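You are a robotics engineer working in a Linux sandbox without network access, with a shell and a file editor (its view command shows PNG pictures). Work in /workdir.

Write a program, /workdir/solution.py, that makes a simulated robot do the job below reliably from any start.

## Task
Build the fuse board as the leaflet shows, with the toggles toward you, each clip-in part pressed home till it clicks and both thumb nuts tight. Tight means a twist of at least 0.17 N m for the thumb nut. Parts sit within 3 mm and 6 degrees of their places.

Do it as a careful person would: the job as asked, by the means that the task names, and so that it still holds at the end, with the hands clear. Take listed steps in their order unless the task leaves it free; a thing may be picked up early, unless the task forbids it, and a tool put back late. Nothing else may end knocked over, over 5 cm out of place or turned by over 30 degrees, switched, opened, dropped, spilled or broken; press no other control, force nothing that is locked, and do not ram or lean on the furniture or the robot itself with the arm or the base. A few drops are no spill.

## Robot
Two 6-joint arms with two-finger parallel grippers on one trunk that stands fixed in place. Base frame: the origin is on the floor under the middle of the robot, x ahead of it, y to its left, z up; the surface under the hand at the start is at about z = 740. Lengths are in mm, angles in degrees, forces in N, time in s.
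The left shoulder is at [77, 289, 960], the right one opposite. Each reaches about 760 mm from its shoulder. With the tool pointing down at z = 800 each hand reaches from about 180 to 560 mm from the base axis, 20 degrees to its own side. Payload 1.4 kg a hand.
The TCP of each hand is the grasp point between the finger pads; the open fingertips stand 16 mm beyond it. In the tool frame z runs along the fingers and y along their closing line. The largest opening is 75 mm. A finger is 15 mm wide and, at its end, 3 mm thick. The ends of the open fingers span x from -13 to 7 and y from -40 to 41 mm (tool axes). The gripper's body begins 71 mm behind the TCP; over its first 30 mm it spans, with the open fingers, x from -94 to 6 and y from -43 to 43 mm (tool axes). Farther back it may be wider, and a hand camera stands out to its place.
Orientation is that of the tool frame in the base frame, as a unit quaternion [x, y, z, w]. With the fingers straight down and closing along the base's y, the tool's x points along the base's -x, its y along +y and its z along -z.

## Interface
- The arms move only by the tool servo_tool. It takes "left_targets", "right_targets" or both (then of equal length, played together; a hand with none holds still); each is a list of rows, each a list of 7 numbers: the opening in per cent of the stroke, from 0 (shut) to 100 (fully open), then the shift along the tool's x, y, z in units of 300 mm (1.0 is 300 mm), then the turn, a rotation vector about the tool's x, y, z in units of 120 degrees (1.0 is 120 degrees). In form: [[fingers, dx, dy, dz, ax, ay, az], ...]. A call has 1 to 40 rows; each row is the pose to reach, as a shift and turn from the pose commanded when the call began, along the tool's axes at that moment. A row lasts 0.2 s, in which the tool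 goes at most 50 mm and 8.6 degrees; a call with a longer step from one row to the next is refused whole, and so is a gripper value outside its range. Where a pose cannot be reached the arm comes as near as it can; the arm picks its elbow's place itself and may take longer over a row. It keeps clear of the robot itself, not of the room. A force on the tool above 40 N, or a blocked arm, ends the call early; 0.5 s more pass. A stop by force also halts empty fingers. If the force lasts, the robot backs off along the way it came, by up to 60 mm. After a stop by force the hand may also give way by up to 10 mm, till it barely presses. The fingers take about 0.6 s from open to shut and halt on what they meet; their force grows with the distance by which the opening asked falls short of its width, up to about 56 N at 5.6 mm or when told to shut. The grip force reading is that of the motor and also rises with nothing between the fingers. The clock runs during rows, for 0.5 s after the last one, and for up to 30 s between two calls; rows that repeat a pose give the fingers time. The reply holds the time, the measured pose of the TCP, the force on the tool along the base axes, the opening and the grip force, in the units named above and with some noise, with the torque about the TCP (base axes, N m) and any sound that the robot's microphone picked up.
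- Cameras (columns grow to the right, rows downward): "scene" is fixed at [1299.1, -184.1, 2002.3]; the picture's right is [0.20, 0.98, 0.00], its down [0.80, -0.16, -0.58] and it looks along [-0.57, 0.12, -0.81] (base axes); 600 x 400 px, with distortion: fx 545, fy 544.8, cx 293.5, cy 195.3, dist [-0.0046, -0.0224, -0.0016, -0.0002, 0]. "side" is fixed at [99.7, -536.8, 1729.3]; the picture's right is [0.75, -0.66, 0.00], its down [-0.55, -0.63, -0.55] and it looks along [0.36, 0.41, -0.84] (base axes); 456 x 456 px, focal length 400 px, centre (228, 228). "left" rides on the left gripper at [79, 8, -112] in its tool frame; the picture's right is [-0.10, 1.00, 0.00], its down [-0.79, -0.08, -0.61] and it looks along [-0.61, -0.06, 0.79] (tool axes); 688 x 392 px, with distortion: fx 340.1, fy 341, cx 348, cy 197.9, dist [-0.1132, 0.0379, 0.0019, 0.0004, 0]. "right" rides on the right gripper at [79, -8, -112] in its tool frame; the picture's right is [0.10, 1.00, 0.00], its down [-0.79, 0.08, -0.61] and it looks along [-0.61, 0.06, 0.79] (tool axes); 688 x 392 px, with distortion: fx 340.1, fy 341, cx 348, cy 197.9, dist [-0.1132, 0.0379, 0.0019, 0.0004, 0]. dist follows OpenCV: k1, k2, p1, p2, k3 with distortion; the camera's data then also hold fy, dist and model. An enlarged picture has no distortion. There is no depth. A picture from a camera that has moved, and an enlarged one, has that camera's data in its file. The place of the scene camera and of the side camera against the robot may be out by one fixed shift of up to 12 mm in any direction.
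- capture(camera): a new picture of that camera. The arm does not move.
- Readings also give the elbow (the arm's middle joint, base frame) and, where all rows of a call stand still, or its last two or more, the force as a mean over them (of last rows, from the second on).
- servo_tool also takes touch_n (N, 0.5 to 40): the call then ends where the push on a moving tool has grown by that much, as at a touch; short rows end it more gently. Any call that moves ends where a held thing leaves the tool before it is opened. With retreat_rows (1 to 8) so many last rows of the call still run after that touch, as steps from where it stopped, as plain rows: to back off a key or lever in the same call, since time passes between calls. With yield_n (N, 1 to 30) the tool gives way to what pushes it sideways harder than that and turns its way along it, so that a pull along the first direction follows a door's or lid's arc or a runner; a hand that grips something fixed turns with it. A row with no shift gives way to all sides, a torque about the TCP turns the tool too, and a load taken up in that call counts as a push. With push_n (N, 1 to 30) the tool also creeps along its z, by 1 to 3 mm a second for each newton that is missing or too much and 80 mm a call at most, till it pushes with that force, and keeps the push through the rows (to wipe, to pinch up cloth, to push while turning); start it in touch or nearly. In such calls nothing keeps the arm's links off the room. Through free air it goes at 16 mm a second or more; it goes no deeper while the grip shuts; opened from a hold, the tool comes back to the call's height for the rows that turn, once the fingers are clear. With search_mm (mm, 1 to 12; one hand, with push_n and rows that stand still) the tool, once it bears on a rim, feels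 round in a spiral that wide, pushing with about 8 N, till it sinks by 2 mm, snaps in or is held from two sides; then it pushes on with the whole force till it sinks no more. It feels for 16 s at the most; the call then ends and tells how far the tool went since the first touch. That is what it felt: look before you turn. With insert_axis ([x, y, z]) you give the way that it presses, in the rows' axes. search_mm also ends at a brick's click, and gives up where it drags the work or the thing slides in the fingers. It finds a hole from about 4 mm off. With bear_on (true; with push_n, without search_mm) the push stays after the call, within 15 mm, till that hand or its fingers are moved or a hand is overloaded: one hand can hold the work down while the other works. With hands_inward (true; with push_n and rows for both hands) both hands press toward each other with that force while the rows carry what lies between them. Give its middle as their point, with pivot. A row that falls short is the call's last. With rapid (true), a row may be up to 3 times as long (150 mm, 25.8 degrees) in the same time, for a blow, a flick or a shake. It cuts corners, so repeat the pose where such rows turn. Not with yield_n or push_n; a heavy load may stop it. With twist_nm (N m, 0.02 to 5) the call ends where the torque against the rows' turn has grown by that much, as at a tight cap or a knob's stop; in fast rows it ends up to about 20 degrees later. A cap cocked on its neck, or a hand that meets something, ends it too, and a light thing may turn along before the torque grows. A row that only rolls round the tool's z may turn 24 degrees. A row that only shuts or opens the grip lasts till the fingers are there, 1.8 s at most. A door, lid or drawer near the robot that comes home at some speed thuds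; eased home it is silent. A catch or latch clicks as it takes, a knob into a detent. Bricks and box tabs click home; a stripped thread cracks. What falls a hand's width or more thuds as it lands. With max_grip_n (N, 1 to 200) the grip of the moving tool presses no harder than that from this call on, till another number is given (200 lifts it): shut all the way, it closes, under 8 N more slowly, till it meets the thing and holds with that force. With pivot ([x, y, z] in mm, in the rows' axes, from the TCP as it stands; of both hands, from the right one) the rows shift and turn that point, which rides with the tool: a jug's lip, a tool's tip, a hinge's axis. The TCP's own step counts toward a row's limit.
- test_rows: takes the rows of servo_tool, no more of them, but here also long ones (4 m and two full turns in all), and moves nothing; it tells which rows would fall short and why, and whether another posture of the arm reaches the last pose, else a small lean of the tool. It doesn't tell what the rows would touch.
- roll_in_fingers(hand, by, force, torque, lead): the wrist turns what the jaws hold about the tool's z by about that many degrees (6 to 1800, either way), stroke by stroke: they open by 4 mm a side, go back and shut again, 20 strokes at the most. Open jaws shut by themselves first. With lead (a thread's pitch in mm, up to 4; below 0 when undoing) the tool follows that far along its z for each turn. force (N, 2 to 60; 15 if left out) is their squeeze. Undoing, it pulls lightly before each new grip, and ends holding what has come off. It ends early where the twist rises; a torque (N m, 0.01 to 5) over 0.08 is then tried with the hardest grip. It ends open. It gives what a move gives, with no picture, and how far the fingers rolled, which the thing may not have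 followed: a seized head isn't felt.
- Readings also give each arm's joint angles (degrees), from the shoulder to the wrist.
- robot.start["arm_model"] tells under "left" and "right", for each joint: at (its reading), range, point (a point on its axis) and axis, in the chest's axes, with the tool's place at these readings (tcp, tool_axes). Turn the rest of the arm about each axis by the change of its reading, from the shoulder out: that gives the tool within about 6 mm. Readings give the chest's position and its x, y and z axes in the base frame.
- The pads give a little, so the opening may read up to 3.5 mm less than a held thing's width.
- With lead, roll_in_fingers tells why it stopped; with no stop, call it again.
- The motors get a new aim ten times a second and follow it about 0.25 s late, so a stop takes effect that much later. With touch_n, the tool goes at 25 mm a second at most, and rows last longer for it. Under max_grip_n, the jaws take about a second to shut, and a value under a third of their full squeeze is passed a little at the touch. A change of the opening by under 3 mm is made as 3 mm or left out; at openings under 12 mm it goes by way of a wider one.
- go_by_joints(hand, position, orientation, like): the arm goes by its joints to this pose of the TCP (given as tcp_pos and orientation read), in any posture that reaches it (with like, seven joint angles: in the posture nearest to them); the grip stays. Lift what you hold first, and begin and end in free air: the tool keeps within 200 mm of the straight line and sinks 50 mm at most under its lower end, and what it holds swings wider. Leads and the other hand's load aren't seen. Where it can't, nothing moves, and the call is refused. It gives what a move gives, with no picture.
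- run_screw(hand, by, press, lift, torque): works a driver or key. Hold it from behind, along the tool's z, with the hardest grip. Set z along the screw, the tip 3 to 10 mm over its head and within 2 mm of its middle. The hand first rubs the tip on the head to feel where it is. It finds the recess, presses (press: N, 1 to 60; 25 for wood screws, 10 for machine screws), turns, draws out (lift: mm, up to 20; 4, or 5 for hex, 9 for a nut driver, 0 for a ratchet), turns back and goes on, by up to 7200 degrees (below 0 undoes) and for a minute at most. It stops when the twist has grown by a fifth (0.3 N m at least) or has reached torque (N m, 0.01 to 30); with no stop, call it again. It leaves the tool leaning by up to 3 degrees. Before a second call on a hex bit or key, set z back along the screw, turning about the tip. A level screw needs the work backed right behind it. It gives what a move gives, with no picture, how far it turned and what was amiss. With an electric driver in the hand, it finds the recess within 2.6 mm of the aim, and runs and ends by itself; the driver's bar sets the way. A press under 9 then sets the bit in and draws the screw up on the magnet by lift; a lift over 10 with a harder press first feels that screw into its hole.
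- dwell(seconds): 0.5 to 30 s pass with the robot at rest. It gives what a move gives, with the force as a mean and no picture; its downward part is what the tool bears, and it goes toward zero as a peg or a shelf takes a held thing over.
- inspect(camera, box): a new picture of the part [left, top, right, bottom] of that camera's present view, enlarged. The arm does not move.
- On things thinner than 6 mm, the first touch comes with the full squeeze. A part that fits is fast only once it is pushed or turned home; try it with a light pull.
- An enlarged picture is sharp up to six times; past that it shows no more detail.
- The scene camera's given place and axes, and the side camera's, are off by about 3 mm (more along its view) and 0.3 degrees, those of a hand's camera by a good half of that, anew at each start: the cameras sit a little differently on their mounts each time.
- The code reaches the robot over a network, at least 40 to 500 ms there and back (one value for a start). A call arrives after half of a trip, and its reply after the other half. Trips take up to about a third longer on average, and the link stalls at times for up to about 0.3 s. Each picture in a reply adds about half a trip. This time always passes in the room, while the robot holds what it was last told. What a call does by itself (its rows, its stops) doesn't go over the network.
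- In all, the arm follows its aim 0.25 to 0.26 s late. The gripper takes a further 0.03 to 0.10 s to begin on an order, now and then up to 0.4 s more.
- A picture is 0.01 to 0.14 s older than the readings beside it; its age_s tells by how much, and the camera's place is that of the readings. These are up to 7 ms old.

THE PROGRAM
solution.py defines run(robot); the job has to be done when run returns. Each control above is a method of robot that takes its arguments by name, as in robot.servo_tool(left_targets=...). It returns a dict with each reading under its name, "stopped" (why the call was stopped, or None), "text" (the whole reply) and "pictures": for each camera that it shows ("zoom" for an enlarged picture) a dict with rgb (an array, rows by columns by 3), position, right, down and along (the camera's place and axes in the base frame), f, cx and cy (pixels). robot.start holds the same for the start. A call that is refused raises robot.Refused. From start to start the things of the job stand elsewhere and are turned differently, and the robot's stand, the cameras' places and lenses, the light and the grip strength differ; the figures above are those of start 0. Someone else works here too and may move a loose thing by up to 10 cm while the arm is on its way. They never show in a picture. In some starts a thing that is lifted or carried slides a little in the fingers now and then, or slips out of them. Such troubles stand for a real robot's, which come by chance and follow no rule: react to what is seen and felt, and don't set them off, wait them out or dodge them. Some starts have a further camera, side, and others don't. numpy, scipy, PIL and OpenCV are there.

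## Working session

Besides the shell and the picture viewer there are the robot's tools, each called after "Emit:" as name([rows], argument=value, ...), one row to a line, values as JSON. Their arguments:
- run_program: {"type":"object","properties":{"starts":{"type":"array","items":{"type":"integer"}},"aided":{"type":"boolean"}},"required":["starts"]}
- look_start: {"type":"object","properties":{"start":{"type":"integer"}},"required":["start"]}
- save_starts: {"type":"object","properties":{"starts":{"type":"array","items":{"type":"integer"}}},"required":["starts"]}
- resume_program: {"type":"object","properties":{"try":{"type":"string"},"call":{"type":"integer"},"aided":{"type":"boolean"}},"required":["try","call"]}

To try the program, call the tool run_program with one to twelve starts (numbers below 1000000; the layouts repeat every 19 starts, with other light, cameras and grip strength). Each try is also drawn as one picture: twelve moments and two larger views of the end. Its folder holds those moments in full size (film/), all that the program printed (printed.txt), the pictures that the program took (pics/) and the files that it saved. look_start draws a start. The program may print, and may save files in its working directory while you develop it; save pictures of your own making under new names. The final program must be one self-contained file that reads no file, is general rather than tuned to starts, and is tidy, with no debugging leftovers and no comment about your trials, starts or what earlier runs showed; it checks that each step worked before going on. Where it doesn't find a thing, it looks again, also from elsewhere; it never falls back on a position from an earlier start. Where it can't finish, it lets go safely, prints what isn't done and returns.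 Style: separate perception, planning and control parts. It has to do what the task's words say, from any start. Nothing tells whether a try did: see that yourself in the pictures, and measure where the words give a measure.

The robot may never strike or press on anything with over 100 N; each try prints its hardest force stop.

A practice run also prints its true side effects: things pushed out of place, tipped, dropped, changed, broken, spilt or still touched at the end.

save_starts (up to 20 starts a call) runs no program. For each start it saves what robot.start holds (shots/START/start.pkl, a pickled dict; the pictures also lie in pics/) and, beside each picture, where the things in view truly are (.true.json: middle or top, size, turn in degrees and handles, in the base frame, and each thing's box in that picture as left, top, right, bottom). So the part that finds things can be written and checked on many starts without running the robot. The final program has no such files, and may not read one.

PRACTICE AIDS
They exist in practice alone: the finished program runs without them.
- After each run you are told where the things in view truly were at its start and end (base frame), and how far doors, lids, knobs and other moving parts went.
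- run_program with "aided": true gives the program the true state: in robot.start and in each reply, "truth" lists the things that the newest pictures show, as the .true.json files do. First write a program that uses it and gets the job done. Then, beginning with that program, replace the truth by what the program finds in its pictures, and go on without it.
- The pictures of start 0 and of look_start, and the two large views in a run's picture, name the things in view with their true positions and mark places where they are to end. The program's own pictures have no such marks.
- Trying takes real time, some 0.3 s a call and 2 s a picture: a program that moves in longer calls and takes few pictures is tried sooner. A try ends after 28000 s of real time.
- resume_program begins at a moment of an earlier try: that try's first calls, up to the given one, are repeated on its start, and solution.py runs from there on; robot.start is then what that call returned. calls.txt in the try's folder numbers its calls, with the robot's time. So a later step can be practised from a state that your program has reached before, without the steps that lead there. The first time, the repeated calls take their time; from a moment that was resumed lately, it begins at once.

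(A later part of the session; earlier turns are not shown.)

```bash
cd /workdir; cat src/60_planning.py
```

```text
# ======================================================================================
# Planning: room, routes and viewpoints
# ======================================================================================

FINGER_GAP = 6          # between each open finger and the part
ROUTE_ROOM = 22
TABLE_FRICTION = .7


def gaps(points, obstacles, limit):
    """How far points are from some placed shapes, up to a limit."""
    flat = points.reshape(-1, 3)
    result = np.full(len(flat), float(limit))
    low, high = flat.min(0, initial=1e4), flat.max(0, initial=-1e4)
    for shape, frame in obstacles:
        corners = apply(frame, shape.corners)
        start, end = corners.min(0) - limit, corners.max(0) + limit
        if np.all(start < high) and np.all(end > low):
            near = np.nonzero(flat[:, 2] < end[2])[0]
            for axis in (1, 0):
                near = near[(flat[near, axis] > start[axis]) & (flat[near, axis] < end[axis])]
            result[near] = np.minimum(result[near], shape.gaps(apply(inverse(frame), flat[near]), limit))
    return result.reshape(points.shape[:-1])


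def clearances(arm, postures, openings, obstacles, limit, load=None):
    """The room round an arm in each of some postures, with each of its openings and any points that it carries."""
    result = np.zeros(len(postures))
    openings = np.broadcast_to(openings, (len(postures), np.shape(openings)[-1]))
    for start in range(0, len(postures), 100):
        chunk = slice(start, start + 100)
        frames = arm.model.frames(postures[chunk])
        points = [hand_points(frames[:, 6], column) for column in openings[chunk].T]
        room = [HAND_ROOM] * len(points) + [np.full(len(skin), 8) for _, skin in LINK_POINTS]
        points += [apply(frames[:, index], skin) for index, skin in LINK_POINTS]
        if load is not None:
            points, room = points + [apply(frames[:, 6], load)], room + [np.zeros(len(load))]
        points = np.concatenate(points, 1)
        result[chunk] = (np.minimum(gaps(points, obstacles, limit + 8), 3 * (points[..., 2] - TABLE - 1.2)) - np.concatenate(room)).min(1)
    return np.minimum(result, limit)


def posture_costs(arm, postures):
    """Postures near a joint's limit cost more, those beyond it without end."""
    margins = arm.model.margins(postures)
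    return np.where(margins.min(-1) > 2.5, np.sum(np.clip(1 - margins / [14, 14, 14, 14, 14, 14], 0, 1) ** 2, -1) * 2
                    + np.clip(1 - (postures[..., 2] - 25) / 45, 0, 1) ** 2 * 4, np.inf)


def plan_route(arm, start, goal, opening, obstacles, load=None):
    """Postures that lead from one posture to another with room to spare."""
    def room_along(path):
        dense = np.vstack([np.linspace(a, b, int(np.abs(b - a).max() / 3) + 2) for a, b in zip(path, path[1:])])
        away = [np.abs(dense - end).max(1) for end in (start, goal)]
        needed = np.minimum(ROUTE_ROOM, np.minimum(*(room - 3 + .7 * far for room, far in zip(ends, away))))
        return np.min(clearances(arm, dense, [opening], obstacles, ROUTE_ROOM, load) - needed)

    def raised(posture, height):
        return arm.model.solve(shift(height * Z) @ arm.model.tool(posture))

    ends = clearances(arm, np.array([start, goal]), [opening], obstacles, ROUTE_ROOM, load)
    paths = [[]] + [[raised(start, height), raised(goal, height)] for height in (30, 70, 120)]
    paths += [[start + lift, goal + lift] for lift in np.outer((8, 16, 28), [0, -1, .3, .3, 0, 0])]
    random = np.random.default_rng(0)
    for spread in np.linspace(8, 35, 60):
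        detour = random.normal(size=6) * spread - [0, spread, 0, 0, 0, 0]
        paths.append([start + share * (goal - start) + detour for share in random.uniform((0, .6), (.4, 1))])
    best, most = None, -12
    for path in paths:
        if all(arm.model.margins(via).min() > 1 for via in path):
            room = room_along([start, *path, goal])
            if room > most:
                best, most = path, room
            if room >= 0:
                break
    if best is None:
        raise Trouble(f'the {arm.name} arm finds no free way')
    return [*best, goal]


def plan_approach(arm, tool, opening, obstacles, ways=None, load=None):
    """A pose in the clear from which a straight move leads to a tool pose: along the tool, from above, or between."""
    ways = unit(np.linspace(-tool[:3, 2], Z, 4)) if ways is None else ways
    lengths = np.arange(8, 121, 8)
    starts = pose(tool[:3, :3], tool[:3, 3] + lengths[:, None, None] * ways).reshape(-1, 4, 4)
    postures = arm.model.solve(starts)
    costs, room = posture_costs(arm, postures), np.zeros(len(starts))
    room[np.isfinite(costs)] = clearances(arm, postures[np.isfinite(costs)], [opening], obstacles, 16, load)
    costs, room = costs.reshape(len(lengths), -1), room.reshape(len(lengths), -1)
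    tightest = np.minimum.accumulate(np.minimum(room, 6)) if load is None else 6
    costs = np.maximum.accumulate(costs) + 3 * (1 - tightest / 6) ** 2 + 6 * (1 - room / 16) + np.abs(lengths - 40)[:, None] / 50
    if not np.isfinite(costs).any():
        raise Trouble(f'the {arm.name} hand has no straight way in')
    return starts[np.argmin(costs + np.arange(len(ways)) * .1)]


def plan_viewpoint(arm, target, distance, obstacles, avoid=(), load=None):
    """A posture from which the hand's camera has a free sight of a point, from a side not yet used."""
    toward = heading(target[:2] - (60, 300 * arm.side))
    yaws, leans, stretches = (grid.ravel() for grid in np.meshgrid(np.arange(-100, 101, 20), np.arange(-24, 49, 12), (1, 1.2, 1.5, 1.9, 2.4)))
    turns = pointing_down(toward + yaws, leans)
    eye, sight = CAMERA_MOUNTS[arm.side][:3, 3], rot_y(-22) @ Z
    tools = pose(turns, target - (turns @ (eye + np.outer(distance * stretches, sight))[..., None])[..., 0])
    postures = arm.model.solve(tools)
    costs = posture_costs(arm, postures) + 3 * (stretches - 1) + (leans / 30) ** 2 + norm(postures - arm.joints) / 80
    eyes = tools[:, :3, 3] + turns @ eye
    for used in avoid:
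        costs += 6 * np.clip(1 - angle_between(eyes - target, used - target) / 45, 0, 1)
    best = np.isfinite(costs)
    room = clearances(arm, postures[best], [arm.opening], obstacles, 30, load)
    lines = target + np.linspace(.1, 1, 30)[:, None, None] * (eyes[best] - target)
    hidden = gaps(lines, obstacles, 5).min(0) < 4
    costs = costs[best] + 4 * hidden + np.where(room > 18, (30 - room) / 12, np.inf)
    if not np.isfinite(costs).any():
        raise Trouble(f'the {arm.name} camera has no viewpoint')
    return postures[best][costs.argmin()]


# ======================================================================================
# Planning: grips, and how a part gets to its seat
# ======================================================================================

PAD = np.array([(x, 0, z) for z in range(-3, 16, 2) for x in range(5, -24, -2) if x > -6.5 - (16 - z) * .84])


@dataclass
class Grips:
    """Tool poses in a part's frame, the widths that they hold and what speaks against each."""
    tools: np.ndarray
    widths: np.ndarray
    costs: np.ndarray

    def __getitem__(self, index):
        return Grips(self.tools[index], self.widths[index], self.costs[index])

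    def for_pressing(self):
        """The same grips, dearer the more a push down on the part would turn it in the fingers."""
        levers = np.sum(apply(self.tools, [(-1, 0, 10)])[:, 0] * np.cross(self.tools[:, :3, 1], Z), 1)
        return Grips(self.tools, self.widths, self.costs + (levers / 7) ** 2)


@functools.cache
def grips_of(kind):
    turns = (rot_y(np.arange(0, 360, 7.5))[:, None] @ rot_z([0, 180])).reshape(-1, 3, 3)
    fingers = np.vstack([solid.skin(12) for solid in finger_solids(1, 0)])
    found = []
    for faces in kind.faces:
        half = np.array(faces.half)
        spots = [np.linspace(-extent, extent, min(9, int(extent / 2) * 2 + 1)) * (extent > 3) for extent in half + [0, 1]]
        spots[1] = np.r_[spots[1], [-half[1] - 2.2, half[1] + 2.2] if half[1] < 7.5 else []]
        tools = pose(turns[:, None], [(u, 0, v) for u in spots[0] for v in spots[1]]).reshape(-1, 4, 4) @ shift(1, 0, -9)
        pads = apply(tools, PAD)[..., ::2]
        touching = np.prod(np.clip((half - np.abs(pads)) / 3, 0, 1), -1)
        areas = 4 * touching.sum(1) * max(1, 8 / half[0])
        axes = pose(np.c_[faces.along, faces.across, np.cross(faces.along, faces.across)], faces.centre)
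        middles = np.einsum('nk,nkc->nc', touching, pads) / (touching.sum(1)[:, None] + 1e-9)
        levers = np.abs(middles - apply(inverse(axes), kind.shape.middle)[::2]) / np.maximum(half, 12)
        keep = areas > (13 if half[1] < 7.5 and kind.weight < 1 else 24)
        tools, costs = axes @ tools[keep], 60 / areas[keep] + levers[keep] ** 2 @ [1, .2]
        points = np.vstack([(fingers + [0, faces.width / 2 + 3, 0]) * [1, s, 1] for s in (1, -1)] + [HAND_POINTS[HAND_SIDES == 0]])
        room = np.concatenate([kind.hull.gaps(apply(chunk, points).reshape(-1, 3), 4).reshape(len(chunk), -1).min(1)
                               for chunk in np.array_split(tools, 8)])
        found.append((tools[room > 2], np.full(np.sum(room > 2), faces.width), costs[room > 2]))
    return Grips(*map(np.concatenate, zip(*found)))


def reaching_costs(arm, tools):
    """The postures for some grips from above with level fingers, and what each costs before obstacles are counted."""
    level = (np.abs(tools[..., 2, 1]) < .08) & (tools[..., 2, 2] < -.25)
    postures = np.full(level.shape + (6,), np.nan)
    postures[level] = arm.model.solve(tools[level])
    lowest = (tools[..., 2, :3] @ hand_shape(STROKE).corners[-8:].T).min(-1) + tools[..., 2, 3]
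    costs = posture_costs(arm, postures) + 1.5 * (1 + tools[..., 2, 2]) + (postures[..., 4] / 90 - 1) ** 2
    return postures, np.where(level & (lowest > TABLE + 8) & np.isfinite(costs), costs, np.inf)


def holding_costs(arm, grips, frames, obstacles):
    """What each grip costs an arm with the part at each of some poses. A grip already made may be a tighter fit."""
    postures, costs = reaching_costs(arm, frames[:, None] @ grips.tools)
    able = np.isfinite(costs + grips.costs)
    widths = np.broadcast_to(grips.widths, able.shape)[able]
    room = clearances(arm, postures[able], np.add.outer(widths, [-3, 2 * FINGER_GAP]), obstacles, 6)
    costs[able] += np.where(room > (-1 if arm.held else 1), 3 * (1 - room / 6) ** 2, np.inf)
    return costs + grips.costs


@dataclass
class Move:
    """Take a part with one arm and grip, then seat it, set it down or hand it to the other arm's grip; or drag it."""
    cost: float
    action: str
    arm: object
    grip: Grips
    start: np.ndarray
    goal: np.ndarray
    second_grip: Grips = None


class Options:
    """The grips with which one arm can hold a part at a pose, each with the best of the part's equal turns."""

    def __init__(self, arm, grips, frames, costs):
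        self.arm, self.index = arm, np.nonzero(np.isfinite(costs.min(0)))[0]
        self.grips = Grips(grips.tools, grips.widths, costs.min(0))[self.index]
        self.frames = frames[costs.argmin(0)][self.index]

    @classmethod
    def at(cls, arm, kind, grips, frame, obstacles):
        return cls(arm, grips, frame @ kind.twins, holding_costs(arm, grips, frame @ kind.twins, obstacles))

    @classmethod
    def held(cls, arm):
        return cls(arm, Grips(arm.hold[None], np.array([arm.width + 1]), np.zeros(1)), arm.held.frame[None], np.zeros((1, 1)))


def pressing_costs(arm, grips, frames):
    """A push costs more the farther the soft joints give under it."""
    postures = np.nan_to_num(arm.model.solve(frames[:, None] @ grips.tools))
    slopes = levers(arm.side, arm_frames(arm.side, postures), frames[:, None, :3, 3])
    return (norm(np.sum(slopes * slopes[..., 2:] / JOINT_STIFFNESS[:, None], -2)) / 5) ** 2


def seating_costs(arm, kind, grips, seat, obstacles):
    costs = holding_costs(arm, grips.for_pressing(), seat @ kind.twins, obstacles)
    if kind is NUT:
        return costs + 20 / np.maximum(np.sum(costs < costs.min(0) + 2, 0), 1)
    return costs + pressing_costs(arm, grips, seat @ kind.twins) * (kind is not HOOD)


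def plan_direct(kind, taking, seat, obstacles):
    grips = taking.grips
    costs = seating_costs(taking.arm, kind, grips, seat, obstacles)
    if np.isfinite(costs).any():
        twin, best = np.unravel_index(costs.argmin(), costs.shape)
        return Move(costs[twin, best], 'seat', taking.arm, grips[best], taking.frames[best], seat @ kind.twins[twin])


def plan_station(kind, taking, seating, stations, obstacles):
    """Set the part down where a grip that can seat it is to be had."""
    legs, bound = (taking, seating), np.zeros(len(stations))
    for leg in legs:
        some = leg.grips[np.argsort(leg.grips.costs)[::len(leg.grips.costs) // 150 + 1]]
        bound += (reaching_costs(leg.arm, stations[:, None] @ some.tools)[1] + some.costs).min(1, initial=np.inf)
    moves = []
    for station in stations[np.argsort(bound)[:min(24, np.isfinite(bound).sum())]]:
        down, up = (holding_costs(leg.arm, leg.grips, station[None], obstacles)[0] for leg in legs)
        best = down.argmin()
        if np.isfinite(down[best] + up.min()):
            moves.append(Move(down[best] + up.min() + 1, 'set down', taking.arm, taking.grips[best], taking.frames[best], station))
        if len(moves) == 4:
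            break
    return min(moves, key=lambda move: move.cost, default=None)


HANDOVER_POSES = pose(Rotation.random(1200, random_state=0).as_matrix()[:, None],
                      [(340, 0, 940), (410, 0, 940), (380, 80, 960), (380, -80, 960)]).reshape(-1, 4, 4)


def hands_room(first, second):
    """The room between two hands on one part while either opens and draws back."""
    room = np.inf
    for still, moving in ((first, second), (second, first)):
        points = np.vstack([hand_points(inverse(still.tools) @ moving.tools @ shift(0, 0, -back), moving.widths + gap)
                            for back, gap in ((0, 0), (0, 2 * FINGER_GAP), (25, 2 * FINGER_GAP))])
        room = min(room, np.min(hand_shape(round(still.widths)).gaps(points, 20) - np.tile(HAND_ROOM, 3)))
    return room


def plan_handover(kind, taking, seating, obstacles):
    """Pass the part through the air to a grip of the other arm that can seat it."""
    def marks(grips):
        return apply(grips.tools, [(0, 0, 12), (-12, 0, -5), (-30, 0, -30), (-50, 0, -90), (84, 0, -118)]).swapaxes(0, 1)

    apart = np.array([norm(a[:, None] - b) for a, b in zip(marks(taking.grips), marks(seating.grips))])
    crowding = np.clip(1 - apart / np.array([28, 45, 90, 180, 110])[:, None, None], 0, 1)
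    totals = taking.grips.costs[:, None] + seating.grips.costs + 12 * np.sum(crowding ** 2, 0)
    totals += np.random.default_rng(0).uniform(0, .6, totals.shape)
    moves = []
    for pair in np.argsort(totals, axis=None)[:400]:
        given, taken = np.unravel_index(pair, totals.shape)
        holds = ((taking.arm, taking.grips[given]), (seating.arm, seating.grips[taken]))
        room = hands_room(holds[0][1], holds[1][1])
        if room < 7:
            continue
        frames = HANDOVER_POSES @ shift(-kind.shape.middle)
        postures = [arm.model.solve(frames @ grip.tools) for arm, grip in holds]
        costs = sum(posture_costs(arm, joints) + norm((joints - arm.home) / [90, 90, 90, 150, 90, 150]) ** 2 / 2
                    for (arm, _), joints in zip(holds, postures))
        for best in np.argsort(costs)[:min(5, np.isfinite(costs).sum())]:
            links = [arm.model.body(joints[best], STROKE)[:-1] for (arm, _), joints in zip(holds, postures)]
            if all(clearances(arm, joints[best][None], [STROKE], obstacles + other, 25)[0] >= 25
                   for (arm, _), joints, other in zip(holds, postures, links[::-1])):
                cost = holds[0][1].costs + holds[1][1].costs + costs[best] + 25 / room
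                moves.append(Move(cost, 'hand over', taking.arm, holds[0][1], taking.frames[given], frames[best], holds[1][1]))
                break
        if len(moves) == 30:
            break
    return min(moves, key=lambda move: move.cost, default=None)


def free_stations(kind, area, obstacles):
    """Poses in which a part can lie by itself in an area of the table."""
    (near, _), (right, left) = area + np.array([1, -1]) * (kind.shape.radius * .8 + 10)
    spots = np.array([(x, y, TABLE) for x in np.arange(max(near, 240), 620, 35) for y in np.arange(right, left, 35)])
    spots = spots[norm(np.abs(spots[:, :2]) - (60, 300)) < 560]
    room = gaps(spots + 5 * Z, obstacles, 120)
    chosen = []
    for spot in spots[np.argsort(-room)][:np.sum(room > kind.shape.radius * .6 + 12)]:
        if all(norm(spot - other) > 65 for other in chosen):
            chosen.append(spot)
    yaws = range(0, 360, 15) if len(kind.twins) < 3 else range(0, 360, 30)
    stations = np.array([pose(rot_z(yaw), spot) @ rest for spot in chosen[:16] for yaw in yaws for rest in kind.rests]).reshape(-1, 4, 4)
    return stations[gaps(apply(stations, kind.skin), obstacles, 20).min(1, initial=20) > 15]


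def plan_move(kind, takings, arms, seat, area, obstacles):
    """The cheapest next move toward a seat, or none."""
    takings = [taking for taking in takings if len(taking.frames)]
    moves = [plan_direct(kind, taking, seat, obstacles) for taking in takings]
    if takings and not any(move and move.cost < 6 for move in moves):
        seatings = [Options(arm, grips_of(kind), seat @ kind.twins, seating_costs(arm, kind, grips_of(kind), seat, obstacles)) for arm in arms]
        stations = free_stations(kind, area, obstacles)
        for taking, seating in itertools.product(takings, (seating for seating in seatings if len(seating.frames))):
            moves.append(plan_station(kind, taking, seating, stations, obstacles))
            if taking.arm is not seating.arm and kind.shape.radius > 35:
                moves.append(plan_handover(kind, taking, seating, obstacles))
    return min(filter(None, moves), key=lambda move: move.cost, default=None)


def plan_aside(kind, takings, area, obstacles, keep_free=()):
    """Set a part down where there is room, lying as it does if that can be done."""
    stations, moves = free_stations(kind, area, [*obstacles, *keep_free]), []
    for taking in (taking for taking in takings if len(taking.frames)):
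        alike = (stations[:, 2, :3] @ taking.frames[0, 2, :3]) > .9
        moves.append(plan_station(kind, taking, taking, stations[alike], obstacles) or plan_station(kind, taking, taking, stations, obstacles))
    return min(filter(None, moves), key=lambda move: move.cost, default=None)


def top_spots(kind, frame):
    """Points amid the level faces on top of a part, where a finger can drag it without tipping it."""
    corners, margin = apply(frame, kind.hull.corners), 4 + kind.shape.radius / 25
    places = np.random.default_rng(0).uniform(corners.min(0), corners.max(0), (500, 3))
    eye = corners.mean(0) + 1e5 * Z
    rays = unit(places + cube_round(0, margin)[:, None] - eye)
    distances = kind.shape.trace(apply(inverse(frame), eye), rays.reshape(-1, 3) @ frame[:3, :3])[0].reshape(6, -1)
    points = eye + np.minimum(distances, 2e5)[..., None] * rays
    narrowest = min(cv2.minAreaRect(corners[:, :2].astype(np.float32))[1])
    level = (np.ptp(points[..., 2], axis=0) < .6) & (np.abs(points[2, :, 2] - TABLE - narrowest / 2) < narrowest / 2)
    return points[2, level][:80]


def tipping_margins(kind, frame, spots, way):
    """How far inside a part's footing a slanting push at each of some spots is aimed."""
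    corners = apply(frame, kind.hull.corners)
    edges = ConvexHull(corners[corners[:, 2] < corners[:, 2].min() + 2, :2]).equations
    aims = spots + TABLE_FRICTION * (spots[:, 2:] - TABLE) * way
    return -np.max(aims[:, :2] @ edges[:, :2].T + edges[:, 2], 1)


def plan_drag(kind, frame, arm, obstacles):
    """Slide a part nearer to an arm's shoulder under the tips of its shut fingers."""
    middle, spots = apply(frame, kind.shape.middle), top_spots(kind, frame)
    outward = (middle - (60, 300 * arm.side, 0)) * (1, 1, 0)
    turns = (pointing_down(heading(outward), np.arange(0, 66, 5))[:, None] @ rot_z([-90, -60, 0, 60, 90])).reshape(-1, 3, 3)
    tips = np.array([(x, y, FINGERTIP) for x in (-6.5, 6) for y in (-3, 3)]) @ np.swapaxes(turns, 1, 2)
    lowest = np.exp(tips[..., 2:].min(1, keepdims=True) - tips[..., 2:])
    tools = pose(turns[:, None], spots - (np.sum(lowest * tips, 1) / lowest.sum(1))[:, None])
    costs = posture_costs(arm, arm.model.solve(tools)) + 2 * (1 + tools[..., 2, 2]) + 3 * (norm(spots - middle) / kind.shape.radius) ** 2
    order = np.argsort(costs, axis=None)[:np.isfinite(costs).sum()]
    order = order[::len(order) // 600 + 1]
    tools, costs, spots = tools.reshape(-1, 4, 4)[order], costs.ravel()[order], spots[order % max(len(spots), 1)]

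    def fitting(chosen, slide):
        postures = arm.model.solve(shift(slide + 4 * Z) @ tools[chosen])
        able = np.isfinite(posture_costs(arm, postures))
        able[able] = clearances(arm, postures[able], [0], obstacles + [(kind.hull, shift(slide) @ frame)], 4) > 2
        return chosen[able]

    starts = fitting(np.arange(len(tools)), 0 * Z)
    slides = (np.arange(30, 151, 30)[:, None, None] * (rot_z(np.arange(-90, 91, 10)) @ -unit(outward))).reshape(-1, 3)
    gains = norm(outward) - np.maximum(norm(outward + slides), 520) - .05 * norm(slides)
    skin = apply(frame, kind.skin)
    needed = min(gaps(skin, obstacles, 14).min() - 1, 12)
    for slide in slides[np.argsort(-gains)[:np.sum(gains > 12) * (len(starts) > 0)]]:
        steps, margins = np.linspace(0, slide, 7)[1:], tipping_margins(kind, frame, spots, unit(slide))
        totals = costs - np.minimum(margins, 12) / 2
        chosen = starts[margins[starts] > 4.5]
        if len(chosen) and gaps(skin + steps[:, None], obstacles, 14).min() > needed:
            chosen = functools.reduce(fitting, steps[1::2], chosen[np.argsort(totals[chosen])[:60]])
            if len(chosen):
                grip = Grips(inverse(frame) @ tools[chosen[0]], 0, costs[chosen[0]])
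                return Move(grip.costs + norm(outward + slide) / 20, 'drag', arm, grip, frame, shift(slide) @ frame)
    return None


def way_to(part):
    """The strip of table between a part and the nearer shoulder, as an obstacle."""
    inward = (60, 300 * np.sign(part.middle[1])) - part.middle[:2]
    half = part.kind.shape.radius + 30
    return Shape([box(WOOD, (-half, half + 150), max(half, 110), (0, 100))]), pose(rot_z(heading(inward)), (*part.middle[:2], TABLE))


# ======================================================================================
# Planning: the way into a seat. The arms are less exact than the seats are wide, so a part
# goes in tilted and a little short, is pushed against its guides, and only then is levelled.
# A way is a list of poses relative to the seat, each with a force, in the board's axes.
# ======================================================================================

def way_in(corner, tilt, short, height=0, run=14):
    """The way on which one corner leads; the part meets its guides at some height over the seat."""
    tilted = shift(height * Z) @ shift(corner) @ pose(rotation(tilt)) @ shift(-np.array(corner))
    short = np.r_[short, 0]
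    push = -4 * unit(short)
    way = [(shift(short + run * Z) @ tilted, 0 * Z), (shift(short) @ tilted, -Z), (tilted, push - 3 * Z), (shift(height * Z), .6 * push - 3 * Z)]
    return way + [(np.eye(4), -4 * Z)] * (height > 0)


def way_onto_rail(side, tilt, first):
    """One foot leads; the part comes down beside its neighbour and keeps against it."""
    (above, _), (landed, down), (tilted, push), (level, _) = way_in((0, 17.8 * side, 2.4), (-side * tilt, 0, 0), (0, 3 * side), run=17)
    if first:
        return [(shift(2 * X) @ above, 0 * Z), (shift(2 * X) @ landed, down), (shift(X) @ tilted, push), (level, -3 * (X + Z))]
    return [(shift(5 * X) @ above, 0 * Z), (above, -1.5 * X), (landed, down - 2 * X), (tilted, push - 2 * X), (level, -3 * (X + Z))]


def ways_in(kind, seat, share):
    """The ways to choose from, with a share of the full tilt."""
    corners = list(itertools.product((-1, 1), (-1, 1)))
    if kind in (BLUE_BAR, GREEN_BAR):
        return [way_in((40 * x, 7 * y, 0), share * np.array([-10 * y, 2 * x, 0]), (-2.5 * x, -2.5 * y)) for x, y in corners]
    if kind is GROMMET:
        return [way_in(10 * way, share * 14 * np.cross(Z, way), -4 * way[:2]) for way in rot_z(np.arange(0, 360, 45)) @ X]
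    if kind is HOOD:
        return [way_in((90.5 * x, -23 * x, 47.5), share * np.array([3.5 * x, x, 0]), (2.5 * x, -2.5 * x), 15.5, 20) for x in (-1, 1)]
    if kind is COVER:
        return [way_in((90.5 * x, 23.5 * y, 0), share * np.array([-5 * y, 1.3 * x, 0]), (2.5 * x, 2.5 * y), 12, 22) for x, y in corners]
    return [way_onto_rail(side, 6 * share, seat[0, 3] < RAIL_ROW[0][1] + 1) for side in (-1, 1)]


def plan_entry(arm, ways, place, tool, obstacles):
    """The way that suits an arm best; the tool's final pose is given relative to the seat's place."""
    costs = []
    for way in ways:
        postures = arm.model.solve(np.array([place @ step @ tool for step, _ in way]))
        cost = posture_costs(arm, postures).max()
        costs.append(cost + np.sum((1 - clearances(arm, postures, [arm.width], obstacles, 6) / 6) ** 2) if np.isfinite(cost) else cost)
    return ways[np.argmin(costs)] if np.isfinite(costs).any() else None


def plan_stroke(arm, frame, obstacles):
    """The held nut's poses, five degrees apart, along the longest clockwise turn that the arm can give it."""
    frames = frame @ pose(rot_z(-np.arange(0, 720, 5)))
    postures = arm.model.solve(frames @ arm.hold)
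    costs = posture_costs(arm, postures)
    able = costs < min(costs.min() + 2, 9)
    able[able] = clearances(arm, postures[able], [arm.width, arm.width + 2 * FINGER_GAP], obstacles, 3) > 0
    smooth = np.abs(np.diff(postures, axis=0, prepend=postures[:1])).max(1) < 20
    runs = [list(run) for good, run in itertools.groupby(range(len(frames)), lambda index: able[index] and smooth[index]) if good]
    longest = max(runs, key=len, default=[])
    if len(longest) < 9:
        raise Trouble('the thumb nut cannot be turned with this grip')
    return frames[longest[:42]]
```

```bash
cd /workdir; cat src/70_control.py src/75_eyes.py src/90_hands.py
```

```text
# ======================================================================================
# Control: one arm
# ======================================================================================

ROW_TIME = .2
AIM_LIMITS = JOINT_LIMITS + [.3, -.3] - np.outer(np.arange(6) == 2, (6, 0))
FAST, STEADY, SLOW = 200, 90, 25        # mm per second
MOST_LEAD = 122                         # a command farther than this from the tool makes the robot stop as blocked


class Friction:
    """How far each joint's aim must lead for it to move: a band whose middle and half width are learnt."""

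    def __init__(self):
        self.band = np.array([[0, .3], [-.3, .31], [-.2, .39], [0, 1.2], [0, 1], [0, .78]])
        self.doubt = np.tile(np.eye(2) * .04, (6, 1, 1))
        self.widening = np.zeros(6)

    def bear(self, torques):
        """The shoulder's and the elbow's bands widen with their loads."""
        self.widening[1:3] = .125 * np.abs(torques[1:3])

    def lead(self, ways):
        return self.band[:, 0] + ways * (self.band[:, 1] + self.widening)

    def drift(self, middle, width=0):
        self.doubt[:, 0, 0] += np.square(middle)
        self.doubt[:, 1, 1] += np.square(width)

    def learn(self, joint, way, lead, noise):
        row = np.array([1, way])
        gain = self.doubt[joint] @ row / (row @ self.doubt[joint] @ row + noise ** 2)
        self.band[joint] += gain * np.clip(lead - self.lead(way)[joint], -1.5, 1.5)
        self.doubt[joint] -= np.outer(gain, row @ self.doubt[joint])


class Arm:
    """An arm with soft, sticky joints. 'Joints' are true angles, 'motors' their readings, 'aim' their command."""

    def __init__(self, robot, name, calibration):
        self.robot, self.name, self.side, self.calibration = robot, name, SIDES[name], calibration
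        self.friction = Friction()
        self.motors, self.slack = None, np.zeros(6)
        self.read(robot.start)
        self.aim, self.aim_known = self.motors.copy(), False
        self.opening, self.squeeze, self.push, self.clicks = STROKE, 200, np.zeros(6), 0
        self.home = solve_joints(self.side, pose(pointing_down(20 * self.side), (290, 400 * self.side, 985)))
        self.held, self.hold, self.held_width = None, None, 0       # a part, the tool's pose in its frame, and the opening

    def read(self, reply):
        motors = np.array(reply[f'{self.name}_joint angles'], float)[[0, 1, 3, 4, 5, 6]]
        frames = arm_frames(self.side, motors)
        slopes = np.radians(levers(self.side, frames, frames[6, :3, 3]))
        motors += slopes @ np.linalg.solve(slopes.T @ slopes + 9 * np.eye(3), reply[f'{self.name}_tcp_pos'] - frames[6, :3, 3])
        if self.motors is not None:
            self.slack = np.clip(self.slack + (motors - self.motors) / np.maximum(GEAR_PLAY, .1), -1, 1)
        self.motors, self.reply, self.width = motors, reply, reply[f'{self.name}_width']

    @property
    def model(self):
        return self.calibration.models[self.side]

    @property
    def joints(self):
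        return self.model.joints(self.motors, self.slack)

    @property
    def tool(self):
        return self.model.tool(self.joints)

    @property
    def camera(self):
        return self.tool @ self.model.mount

    @property
    def torque(self):
        """How hard the tool is kept from turning clockwise about the vertical, in N m."""
        return self.reply[f'{self.name}_wrist_torque'][2]

    def body(self):
        return self.model.body(self.joints, self.width)

    def burden(self, joints):
        """The change of aim that bears the held part's weight."""
        if not self.held:
            return np.zeros(6)
        middle = apply(self.model.tool(joints) @ inverse(self.hold), self.held.kind.shape.middle)
        return self.lean(self.held.kind.weight * Z, middle, joints)

    def posture(self, tool):
        joints = self.model.solve(tool)
        if self.model.margins(joints).min() <= 0:
            raise Trouble(f'the {self.name} hand cannot reach a pose')
        return joints

    def sighted(self, view, fresh=True):
        """Give a picture of the hand's camera its true pose. A fresh picture's own readings are the newest."""
        if fresh:
            self.motors = solve_joints(self.side, view.frame @ inverse(CAMERA_MOUNTS[self.side]))
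        view.frame = self.camera
        view.blockers[:1] = [(hand_in_view(round(self.width + (2 if self.held else 0))), self.tool)]

    def anchor(self):
        """Take the strain out of the arm and make its command known again, by naming the pose where it stands."""
        tool, self.push = tool_pose(self.side, self.motors), np.zeros(6)
        try:
            self.read(self.robot.go_by_joints(hand=self.name, position=tool[:3, 3].tolist(),
                                              orientation=Rotation.from_matrix(tool[:3, :3]).as_quat().tolist(),
                                              like=np.insert(self.motors, 2, 0).tolist()))
        except self.robot.Refused:
            return
        self.aim, self.aim_known = solve_joints(self.side, tool), True

    def send(self, aims, openings=None, **options):
        """Play a list of aims as rows."""
        openings = np.broadcast_to(self.opening if openings is None else openings, len(aims))
        rows, last = [], self.aim
        for aim, opening in zip(np.clip(aims, *AIM_LIMITS.T), openings):
            step = untwist(inverse(tool_pose(self.side, last)) @ tool_pose(self.side, aim))
            count = int(max(norm(step[:3]) / 46, norm(step[3:]) / 8)) + 1
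            rows += [(between, opening) for between in np.linspace(last, aim, count + 1)[1:]]
            last = aim
        while rows:
            tools = inverse(tool_pose(self.side, self.aim)) @ tool_pose(self.side, [aim for aim, _ in rows[:40]])
            steps = untwist(tools)
            count = np.argmax(np.r_[norm(steps[:, 3:]) > 115, True] | np.r_[norm(steps[:, :3]) > 290, True])
            batch, rows = rows[:count], rows[count:]
            targets = np.c_[[opening / STROKE * 100 for _, opening in batch], steps[:count, :3] / 300, steps[:count, 3:] / 120]
            self.read(self.robot.servo_tool(**{f'{self.name}_targets': targets.tolist()}, **options))
            self.aim, self.opening = batch[-1]
            self.clicks += 'snap' in self.reply['text']
            if self.reply['stopped'] or 'out of reach' in self.reply['text']:
                self.aim, self.aim_known, self.push = self.motors.copy(), False, np.zeros(6)
                if self.held and 'left the tool' in self.reply['text']:
                    raise self.loss()
                raise Trouble(self.reply['stopped'] or f'the {self.name} arm fell short')

    def loss(self):
        """Give up the held part as lost."""
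        part, self.held = self.held, None
        part.frame = self.tool @ inverse(self.hold)
        return Lost(part, 'has slipped from the fingers')

    def aims_along(self, path, speed):
        """Aims that carry the joints through some postures, and the way that each joint goes last."""
        path = np.vstack([self.joints, *path])
        self.friction.bear(weight_torques(self.side, path[-1]))
        dense = np.vstack([path[:1]] + [np.linspace(a, b, int(np.abs(b - a).max() / 3) + 2)[1:] for a, b in zip(path, path[1:])])
        tools = tool_pose(self.side, dense)
        steps = untwist(inverse(tools[:-1]) @ tools[1:])
        lengths = np.r_[0, np.cumsum(np.max([norm(steps[:, :3]), 5.5 * norm(steps[:, 3:]), 5 * np.abs(np.diff(dense, axis=0)).max(1)], 0))]
        count = int(lengths[-1] / speed / ROW_TIME) + 1
        pace = np.r_[.6, np.ones(count), (.6, .3, .12) if speed > SLOW else ()]
        marks = np.cumsum(pace) / pace.sum() * lengths[-1]
        goals = np.transpose([np.interp(marks, lengths, column) for column in dense.T])
        aims, ways, farthest, run = [], np.zeros(6), path[0].copy(), np.zeros(6)
        resting = np.clip(self.aim - self.push - self.motors - self.burden(path[0]), self.friction.lead(-.7), self.friction.lead(.7))
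        for goal in goals:
            moves = ((goal - farthest) * ways > 0) | (np.abs(goal - farthest) > .1)
            turned = np.where(moves, np.sign(goal - farthest), ways)
            run = np.where(turned == ways, run, 0) + np.abs(goal - farthest) * moves
            ways, farthest = turned, np.where(moves, goal, farthest)
            lead = self.friction.lead(ways) + self.burden(goal) - self.model.excess(goal, ways)
            still = self.motors + self.burden(goal) + resting
            if not aims:
                aims.append(np.where(ways != 0, path[0] + lead, still))
            aims.append(np.where(ways != 0, farthest + lead, still))
        return aims + aims[-1:], ways * (run > .5)

    def follow(self, path, speed=FAST, opening=None, free=True, push=None, **options):
        """Go through some postures, with a push if given; in free air, learn from where the joints come to rest."""
        before, push = self.motors, np.zeros(6) if push is None else push
        aims, ways = self.aims_along(path, speed)
        pushes, self.push = np.linspace(self.push, push, len(aims) - 1), push
        self.send(aims + pushes[np.r_[:len(pushes), -1]], opening, **options)
        travel = min(np.abs(self.motors - before).max(), 40)
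        self.friction.drift(.04 + .004 * travel, .02 + .002 * travel)
        self.slack = np.where(ways != 0, ways, self.slack)
        leads = self.aim - self.motors - self.burden(self.joints)
        for joint in np.nonzero(ways * free)[0]:
            self.friction.learn(joint, ways[joint], leads[joint], .06 if speed <= SLOW else .15)

    def line(self, tool, start=None):
        """Postures along the straight way to a tool pose."""
        start = self.tool if start is None else start
        step = untwist(inverse(start) @ tool)
        count = int(max(norm(step[:3]) / 20, norm(step[3:]) / 8)) + 1
        return [self.posture(start @ twist(step * share)) for share in np.arange(1, count + 1) / count]

    def move(self, tool, speed=STEADY, **options):
        self.follow(self.line(tool), speed, **options)

    def settle(self, tool, run_up, tolerance=.6, tries=4, point=(0, 0, 0)):
        """Come to rest at a pose exactly. Joints at rest jump when they start, so each try takes a run-up."""
        goal = self.posture(tool)
        back = np.nan_to_num(self.model.solve(shift(run_up) @ tool) - goal)
        back = np.where(back < 0, -1, 1) * np.maximum(np.abs(back), .8)
        for _ in range(tries):
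            miss = untwist(shift(-np.array(point)) @ inverse(tool) @ self.tool @ shift(point))
            if norm(miss[:3]) < tolerance and norm(miss[3:]) < tolerance:
                break
            self.follow([goal + back], STEADY, free=False)
            self.follow([goal], SLOW)

    def grip(self, opening, squeeze=None):
        """Move the fingers alone."""
        options = {} if squeeze in (None, self.squeeze) else {'max_grip_n': squeeze}
        self.squeeze = squeeze or self.squeeze
        self.send([self.aim] * 4, opening, **options)

    def lean(self, force, point, joints=None):
        """The change of aim that makes the tool push with a force at a point."""
        frames = self.model.frames(self.joints if joints is None else joints)
        return np.degrees(levers(self.side, frames, point) @ force / JOINT_STIFFNESS)

    def press(self, point, aside):
        """Press down at a point ever harder till something clicks, and ease off again."""
        start, clicks = self.motors, self.clicks
        try:
            for force in (8, 13, 17, 21, 25, 29, 33):
                push = self.lean(aside - force * Z, point)
                aim = start + push + self.friction.lead(np.clip(push, -1, 1))
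                if self.clicks > clicks or norm((tool_pose(self.side, aim) - tool_pose(self.side, start))[:3, 3]) > MOST_LEAD:
                    break
                self.send(np.linspace(self.aim, aim, 4)[[1, 2, 3, 3]])
            for force in (22, 26, 30):
                if self.clicks == clicks and force > self.reply[f'{self.name}_ft_force'][2] - 2:
                    self.send([self.aim] * 12, push_n=force)
        except Lost:
            raise
        except Trouble:
            pass
        self.anchor()


# ======================================================================================
# Control: the cameras
# ======================================================================================

TABLE_SPOTS = np.array([(x, y, TABLE) for x in np.linspace(240, 700, 20) for y in np.linspace(-480, 480, 41)])


class Cameras:
    """Takes pictures and gives each its true pose, its colour balance and what of the robot hides its sight."""

    def __init__(self, robot, arms):
        self.robot, self.arms = robot, {arm.name: arm for arm in arms}
        self.wide = {name: View(picture) for name, picture in robot.start['pictures'].items()}
        self.fixed = [name for name in self.wide if name not in self.arms]
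        self.corrections = {name: np.eye(4) for name in self.fixed}
        self.balances = {name: wood_balance(view.colours(TABLE_SPOTS)) for name, view in self.wide.items()}

    def take(self, name, points=None, closest=4):
        """A picture, enlarged round some points if they are given."""
        wide, arm = self.wide[name], self.arms.get(name)
        if arm:
            wide.frame = arm.camera
        box = None if points is None else wide.box_round(points, closest)
        if box is None or box[2] - box[0] > .85 * wide.size[0]:
            view = View(self.robot.capture(camera=name)['pictures'][name])
        else:
            view = View(self.robot.inspect(camera=name, box=box)['pictures']['zoom'])
        view.camera, view.balance = name, self.balances[name]
        if arm:
            arm.sighted(view)
        else:
            view.frame = self.corrections[name] @ view.frame
        view.blockers += [thing for other in self.arms.values() if other is not arm for thing in other.body()]
        return view

    def rebalance(self, views, known):
        """Set each camera's colour balance by the table top in its pictures."""
        for name in {view.camera for view in views}:
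            own = [view for view in views if view.camera == name]
            colours = np.vstack([view.colours(TABLE_SPOTS[Swatch(view, known).at(TABLE_SPOTS) != UNSEEN]) for view in own])
            self.balances[name][:] = wood_balance(colours)
            for view in own:
                view.slopes.clear()


# ======================================================================================
# Control: taking, passing, setting down and seating parts
# ======================================================================================

class Handler:
    def __init__(self, scene):
        self.scene, self.cameras = scene, scene.cameras

    def look_at_held(self, arm, fixed=()):
        if abs(arm.width - arm.held_width) > 4.5:
            raise arm.loss()
        corners = apply(arm.tool @ inverse(arm.hold), arm.held.kind.hull.corners)
        views = [self.cameras.take(arm.name, corners, 2.5)] + [self.cameras.take(name, corners, 6) for name in fixed]
        self.scene.refit_held(arm, views)

    @staticmethod
    def reach(arm, hover, goal, tolerance):
        """Go straight from a pose in the clear to a goal."""
        arm.settle(hover, 12 * unit(hover[:3, 3] - goal[:3, 3]), 1.5, 2)
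        arm.move(goal, 40)
        for _ in range(2):
            if norm(arm.tool[:3, 3] - goal[:3, 3]) > tolerance:
                arm.move(goal, SLOW)

    def close_on(self, arm, part, hold, width):
        arm.grip(0, part.kind.squeeze)
        if abs(arm.width + 1 - width) > 4:
            raise Trouble(f'the fingers did not close on the {part.kind.name} as they should')
        miss = untwist(inverse(part.frame @ hold) @ arm.tool)
        arm.held, arm.hold, arm.held_width = part, hold @ twist(miss * (1, 0, 1, 0, 1, 0)), arm.width

    def let_go(self, arm):
        """Open the fingers and draw them back. Returns the part."""
        part, opening = arm.held, min(STROKE, arm.width + 1 + 2 * FINGER_GAP)
        arm.anchor()
        part.frame, arm.held = arm.tool @ inverse(arm.hold), None
        arm.grip(opening)
        self.withdraw(arm)
        return part

    def withdraw(self, arm):
        """Draw an empty hand back into the clear."""
        if arm.opening == 0:
            arm.grip(min(STROKE, max(arm.width + 1 + 2 * FINGER_GAP, 24)))
        obstacles = self.scene.obstacles() + self.scene.other(arm).body()
        if clearances(arm, arm.joints[None], [arm.width], obstacles, 20)[0] < 15:
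            arm.move(plan_approach(arm, arm.tool, arm.width, obstacles), 50, free=False)

    def lift(self, arm):
        load = apply(inverse(arm.hold), arm.held.kind.skin)
        arm.move(plan_approach(arm, arm.tool, arm.width, self.scene.obstacles(arm.held), Z[None], load), 50, free=False)

    def approach(self, part, move, opening):
        """Go near a part and look at it. Returns a pose in the clear and the tool's pose at the part."""
        scene, arm, hold = self.scene, move.arm, move.grip.tools
        part.frame = move.start
        scene.park(scene.other(arm))
        hover = plan_approach(arm, part.frame @ hold, opening, scene.obstacles())
        scene.travel(arm, arm.posture(hover), opening)
        if not scene.relocate(part, self.cameras.take(arm.name)):
            raise Trouble(f'the {part.kind.name} lies otherwise than was thought')
        part.frame = min(part.frame @ part.kind.twins, key=lambda frame: norm(untwist(inverse(move.start) @ frame)))
        return shift(hover[:3, 3] - (move.start @ hold)[:3, 3]) @ part.frame @ hold, part.frame @ hold

    def take(self, part, move):
        arm = move.arm
        self.reach(arm, *self.approach(part, move, min(STROKE, move.grip.widths + 2 * FINGER_GAP)), 2)
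        self.close_on(arm, part, move.grip.tools, move.grip.widths)
        self.lift(arm)
        self.look_at_held(arm)

    def drag(self, part, move):
        arm, slide = move.arm, move.goal[:3, 3] - move.start[:3, 3]
        hover, touch = self.approach(part, move, 0)
        self.reach(arm, hover, shift(3.5 * Z) @ touch, 2.5)
        for share, speed in ((0, SLOW), (.5, 40), (1, 40)):
            tool = shift(share * slide) @ touch
            push = arm.lean(-5 * Z + 3 * unit(share * slide), apply(tool, FINGERTIP * Z), arm.posture(tool))
            arm.move(tool, speed, free=False, push=push)
        part.frame = shift((arm.tool - touch)[:3, 3] * (1, 1, 0)) @ part.frame
        arm.anchor()
        arm.move(shift(25 * Z) @ arm.tool, 50, free=False)
        self.withdraw(arm)
        self.scene.search(part)
        if norm((part.middle - apply(move.start, part.kind.shape.middle))[:2]) < 10:
            raise Trouble(f'the {part.kind.name} did not follow the fingers')

    def hover_over(self, arm, frame):
        """Carry the held part to a place straight above a pose. Returns the height."""
        load = apply(inverse(arm.hold), arm.held.kind.skin)
        hover = plan_approach(arm, frame @ arm.hold, arm.width, self.scene.obstacles(arm.held), Z[None], load)
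        self.scene.travel(arm, arm.posture(hover))
        return hover[2, 3] - (frame @ arm.hold)[2, 3]

    def set_down(self, arm, frame):
        height = self.hover_over(arm, frame)
        self.look_at_held(arm)
        arm.settle(shift(height * Z) @ frame @ arm.hold, 12 * Z, 1.5)
        arm.move(shift(8 * Z) @ frame @ arm.hold, 50)
        arm.move(shift(-2 * Z) @ frame @ arm.hold, SLOW, free=False)
        part = self.let_go(arm)
        part.frame = frame
        self.scene.relocate(part, self.cameras.take(arm.name))

    def hand_over(self, giver, frame, grip):
        scene, taker, part = self.scene, self.scene.other(giver), giver.held
        scene.travel(giver, giver.posture(frame @ giver.hold))
        self.look_at_held(giver)
        opening, back = min(STROKE, grip.widths + 2 * FINGER_GAP), shift(0, 0, -45)
        scene.travel(taker, taker.posture(giver.tool @ inverse(giver.hold) @ grip.tools @ back), opening)
        frame = giver.tool @ inverse(giver.hold)
        fit = scene.match(self.cameras.take(taker.name), part, frame, (3, 3, 3, 1.5, 1.5, 1.5))
        part.frame = fit.frame if fit.score > HELD_FIT else frame
        goal = part.frame @ grip.tools
        self.reach(taker, goal @ back, goal, 2)
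        self.close_on(taker, part, grip.tools, grip.widths)
        giver.held = None
        giver.grip(min(STROKE, giver.width + 1 + 2 * FINGER_GAP))
        giver.move(giver.tool @ back, 50, free=False)
        scene.park(giver)
        self.look_at_held(taker)

    def line_up(self, arm, frame, tolerance, fixed=()):
        """Hold a part still at a pose over the board, as checked by the cameras."""
        corners = arm.held.kind.hull.corners
        for attempt in range(6):
            self.scene.register(arm)
            self.look_at_held(arm, () if attempt else fixed)
            misses = apply(arm.held.frame, corners) - apply(frame, corners)
            if norm(misses * (1, 1, .5)).max() < tolerance * (1 + attempt / 6):
                return
            arm.settle(frame @ arm.hold, 12 * Z, 1, 2)
        raise Trouble(f'the {arm.held.kind.name} cannot be held still over its seat')

    def enter(self, arm, seat):
        """Bring the held part into its seat, as far as it goes without force."""
        scene, part = self.scene, arm.held
        place, turn = scene.board @ shift(seat[:3, 3]), pose(seat[:3, :3])
        for share in (1, .6, .3):
            way = plan_entry(arm, ways_in(part.kind, seat, share), place, turn @ arm.hold, scene.obstacles(part))
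            if way:
                break
        else:
            raise Trouble(f'the {part.kind.name} cannot be brought to its seat with this grip')
        first = place @ way[0][0] @ turn
        height = self.hover_over(arm, first)
        self.line_up(arm, shift(height * Z) @ first, 3.5, self.cameras.fixed)
        arm.move(first @ arm.hold, 40)
        self.line_up(arm, first, 2.2)
        for step, force in way[1:]:
            arm.move(place @ step @ turn @ arm.hold, SLOW, free=False, push=arm.lean(place[:3, :3] @ force, place[:3, 3]))
        return place[:3, :3] @ (way[-1][1] * (.5, .5, 0))

    def raise_grip(self, arm, frame):
        """Where the fingers would keep a part from going home, take it again a little higher."""
        tools = pose(place=np.outer(np.arange(7), Z)) @ frame @ arm.hold
        room = clearances(arm, arm.model.solve(tools), [arm.width], self.scene.obstacles(arm.held), 2.5)
        if room[0] < min(1.2, room[-1] - 1):
            part, width = arm.held, arm.width + 1
            arm.anchor()
            arm.held = None
            arm.grip(width + 7)
            arm.move(shift(Z) @ tools[room.argmax()], SLOW, free=False)
            part.frame = shift(Z) @ frame
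            self.close_on(arm, part, inverse(frame) @ tools[room.argmax()], width)

    def clip_in(self, arm, seat):
        scene, part, clicks = self.scene, arm.held, arm.clicks
        aside = self.enter(arm, seat)
        if arm.clicks == clicks:
            self.raise_grip(arm, scene.board @ seat)
            arm.press((scene.board @ seat)[:3, 3], aside)
        if arm.clicks == clicks:
            self.lift(arm)
            raise Trouble(f'the {part.kind.name} did not click')
        self.let_go(arm)
        part.frame, part.seated = scene.board @ seat, True

    def lay_on(self, arm, seat):
        """Put the hood over the rail's parts and the studs."""
        scene, part = self.scene, arm.held
        self.enter(arm, seat)
        arm.anchor()
        if apply(inverse(scene.board @ seat) @ arm.tool @ inverse(arm.hold), part.kind.hull.corners[:4])[:, 2].mean() > 2.5:
            self.lift(arm)
            raise Trouble(f'the {part.kind.name} did not go down')
        self.let_go(arm)
        part.frame, part.seated = scene.board @ seat, True

    def start_nut(self, arm, stroke):
        """Set the held nut on its stud, give it one stroke, and try it with a light pull."""
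        above, stroke = (shift((THREAD_LENGTH + height) * Z) @ stroke for height in (8, 0))
        self.line_up(arm, shift(self.hover_over(arm, above[0]) * Z) @ above[0], 3.5, self.cameras.fixed)
        arm.move(above[0] @ arm.hold, 40)
        self.line_up(arm, above[0], 1.4)
        down = arm.lean(-3 * Z, stroke[0, :3, 3])
        arm.move(stroke[0] @ arm.hold, SLOW, free=False, push=down)
        for piece in np.array_split(stroke[1:], len(stroke) // 8):
            down = arm.lean(-3 * Z, stroke[0, :3, 3], arm.posture(piece[-1] @ arm.hold))
            arm.follow([arm.posture(frame @ arm.hold) for frame in piece], STEADY, free=False, push=down)
        height = arm.tool[2, 3]
        arm.move(shift(4 * Z) @ stroke[-1] @ arm.hold, SLOW, free=False, push=-down)
        caught = arm.tool[2, 3] - height < 5
        arm.anchor()
        if not caught:
            self.lift(arm)
            raise Trouble('the thumb nut did not catch its thread')

    @staticmethod
    def take_again(arm, tools):
        """Open the fingers round a nut, turn back to the first of some tool poses, and shut them."""
        arm.grip(24 + 2 * FINGER_GAP + 3)
        nearest = np.argmin(norm(arm.model.solve(tools) - arm.joints))
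        arm.follow([arm.posture(tool) for tool in tools[nearest::-1]])
        arm.grip(0, NUT.squeeze)

    def screw_on(self, arm, seat):
        """Run a nut down by strokes till it stalls. The grip is set to slip well before the thread would strip."""
        scene, part = self.scene, arm.held
        stroke = plan_stroke(arm, scene.board @ seat, scene.obstacles(part))
        self.start_nut(arm, stroke)
        part.frame, part.seated, arm.held = scene.board @ seat, True, None
        turns, idle, twist = 5 * len(stroke) / 360, [], 0
        while twist < 1.5 * TIGHT and turns < 2 * THREAD_LENGTH / THREAD_PITCH:
            tools = shift(max(THREAD_LENGTH - turns * THREAD_PITCH, 0) * Z) @ stroke @ arm.hold
            self.take_again(arm, tools)
            try:
                arm.follow([arm.posture(tool) for tool in tools[1:]], free=False, twist_nm=2 * TIGHT)
                idle.append(arm.torque)
            except Trouble:
                arm.anchor()
            done = np.argmin(norm(arm.model.solve(tools) - arm.joints)) + 1
            turns += 5 * done / 360
            if done < len(tools) - 1 or turns * THREAD_PITCH > THREAD_LENGTH + .5:
                twist, turns = self.tighten(arm, tools) - min(np.median(idle or [0]), .1), turns + .1
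        arm.grip(24 + 2 * FINGER_GAP + 3)
        self.withdraw(arm)
        if twist < 1.5 * TIGHT:
            raise Trouble('the thumb nut does not get tight')

    def tighten(self, arm, tools):
        """Twist a stalled nut slowly till the fingers slip. Returns the greatest torque felt."""
        tools, torques = tools[max(0, len(tools) // 2 - 5):][:10], [0]
        self.take_again(arm, tools)
        try:
            for tool in tools[1:]:
                arm.follow([arm.posture(tool)], SLOW, free=False)
                torques.append(arm.torque)
        except Trouble:
            pass
        arm.anchor()
        return max(torques)
```

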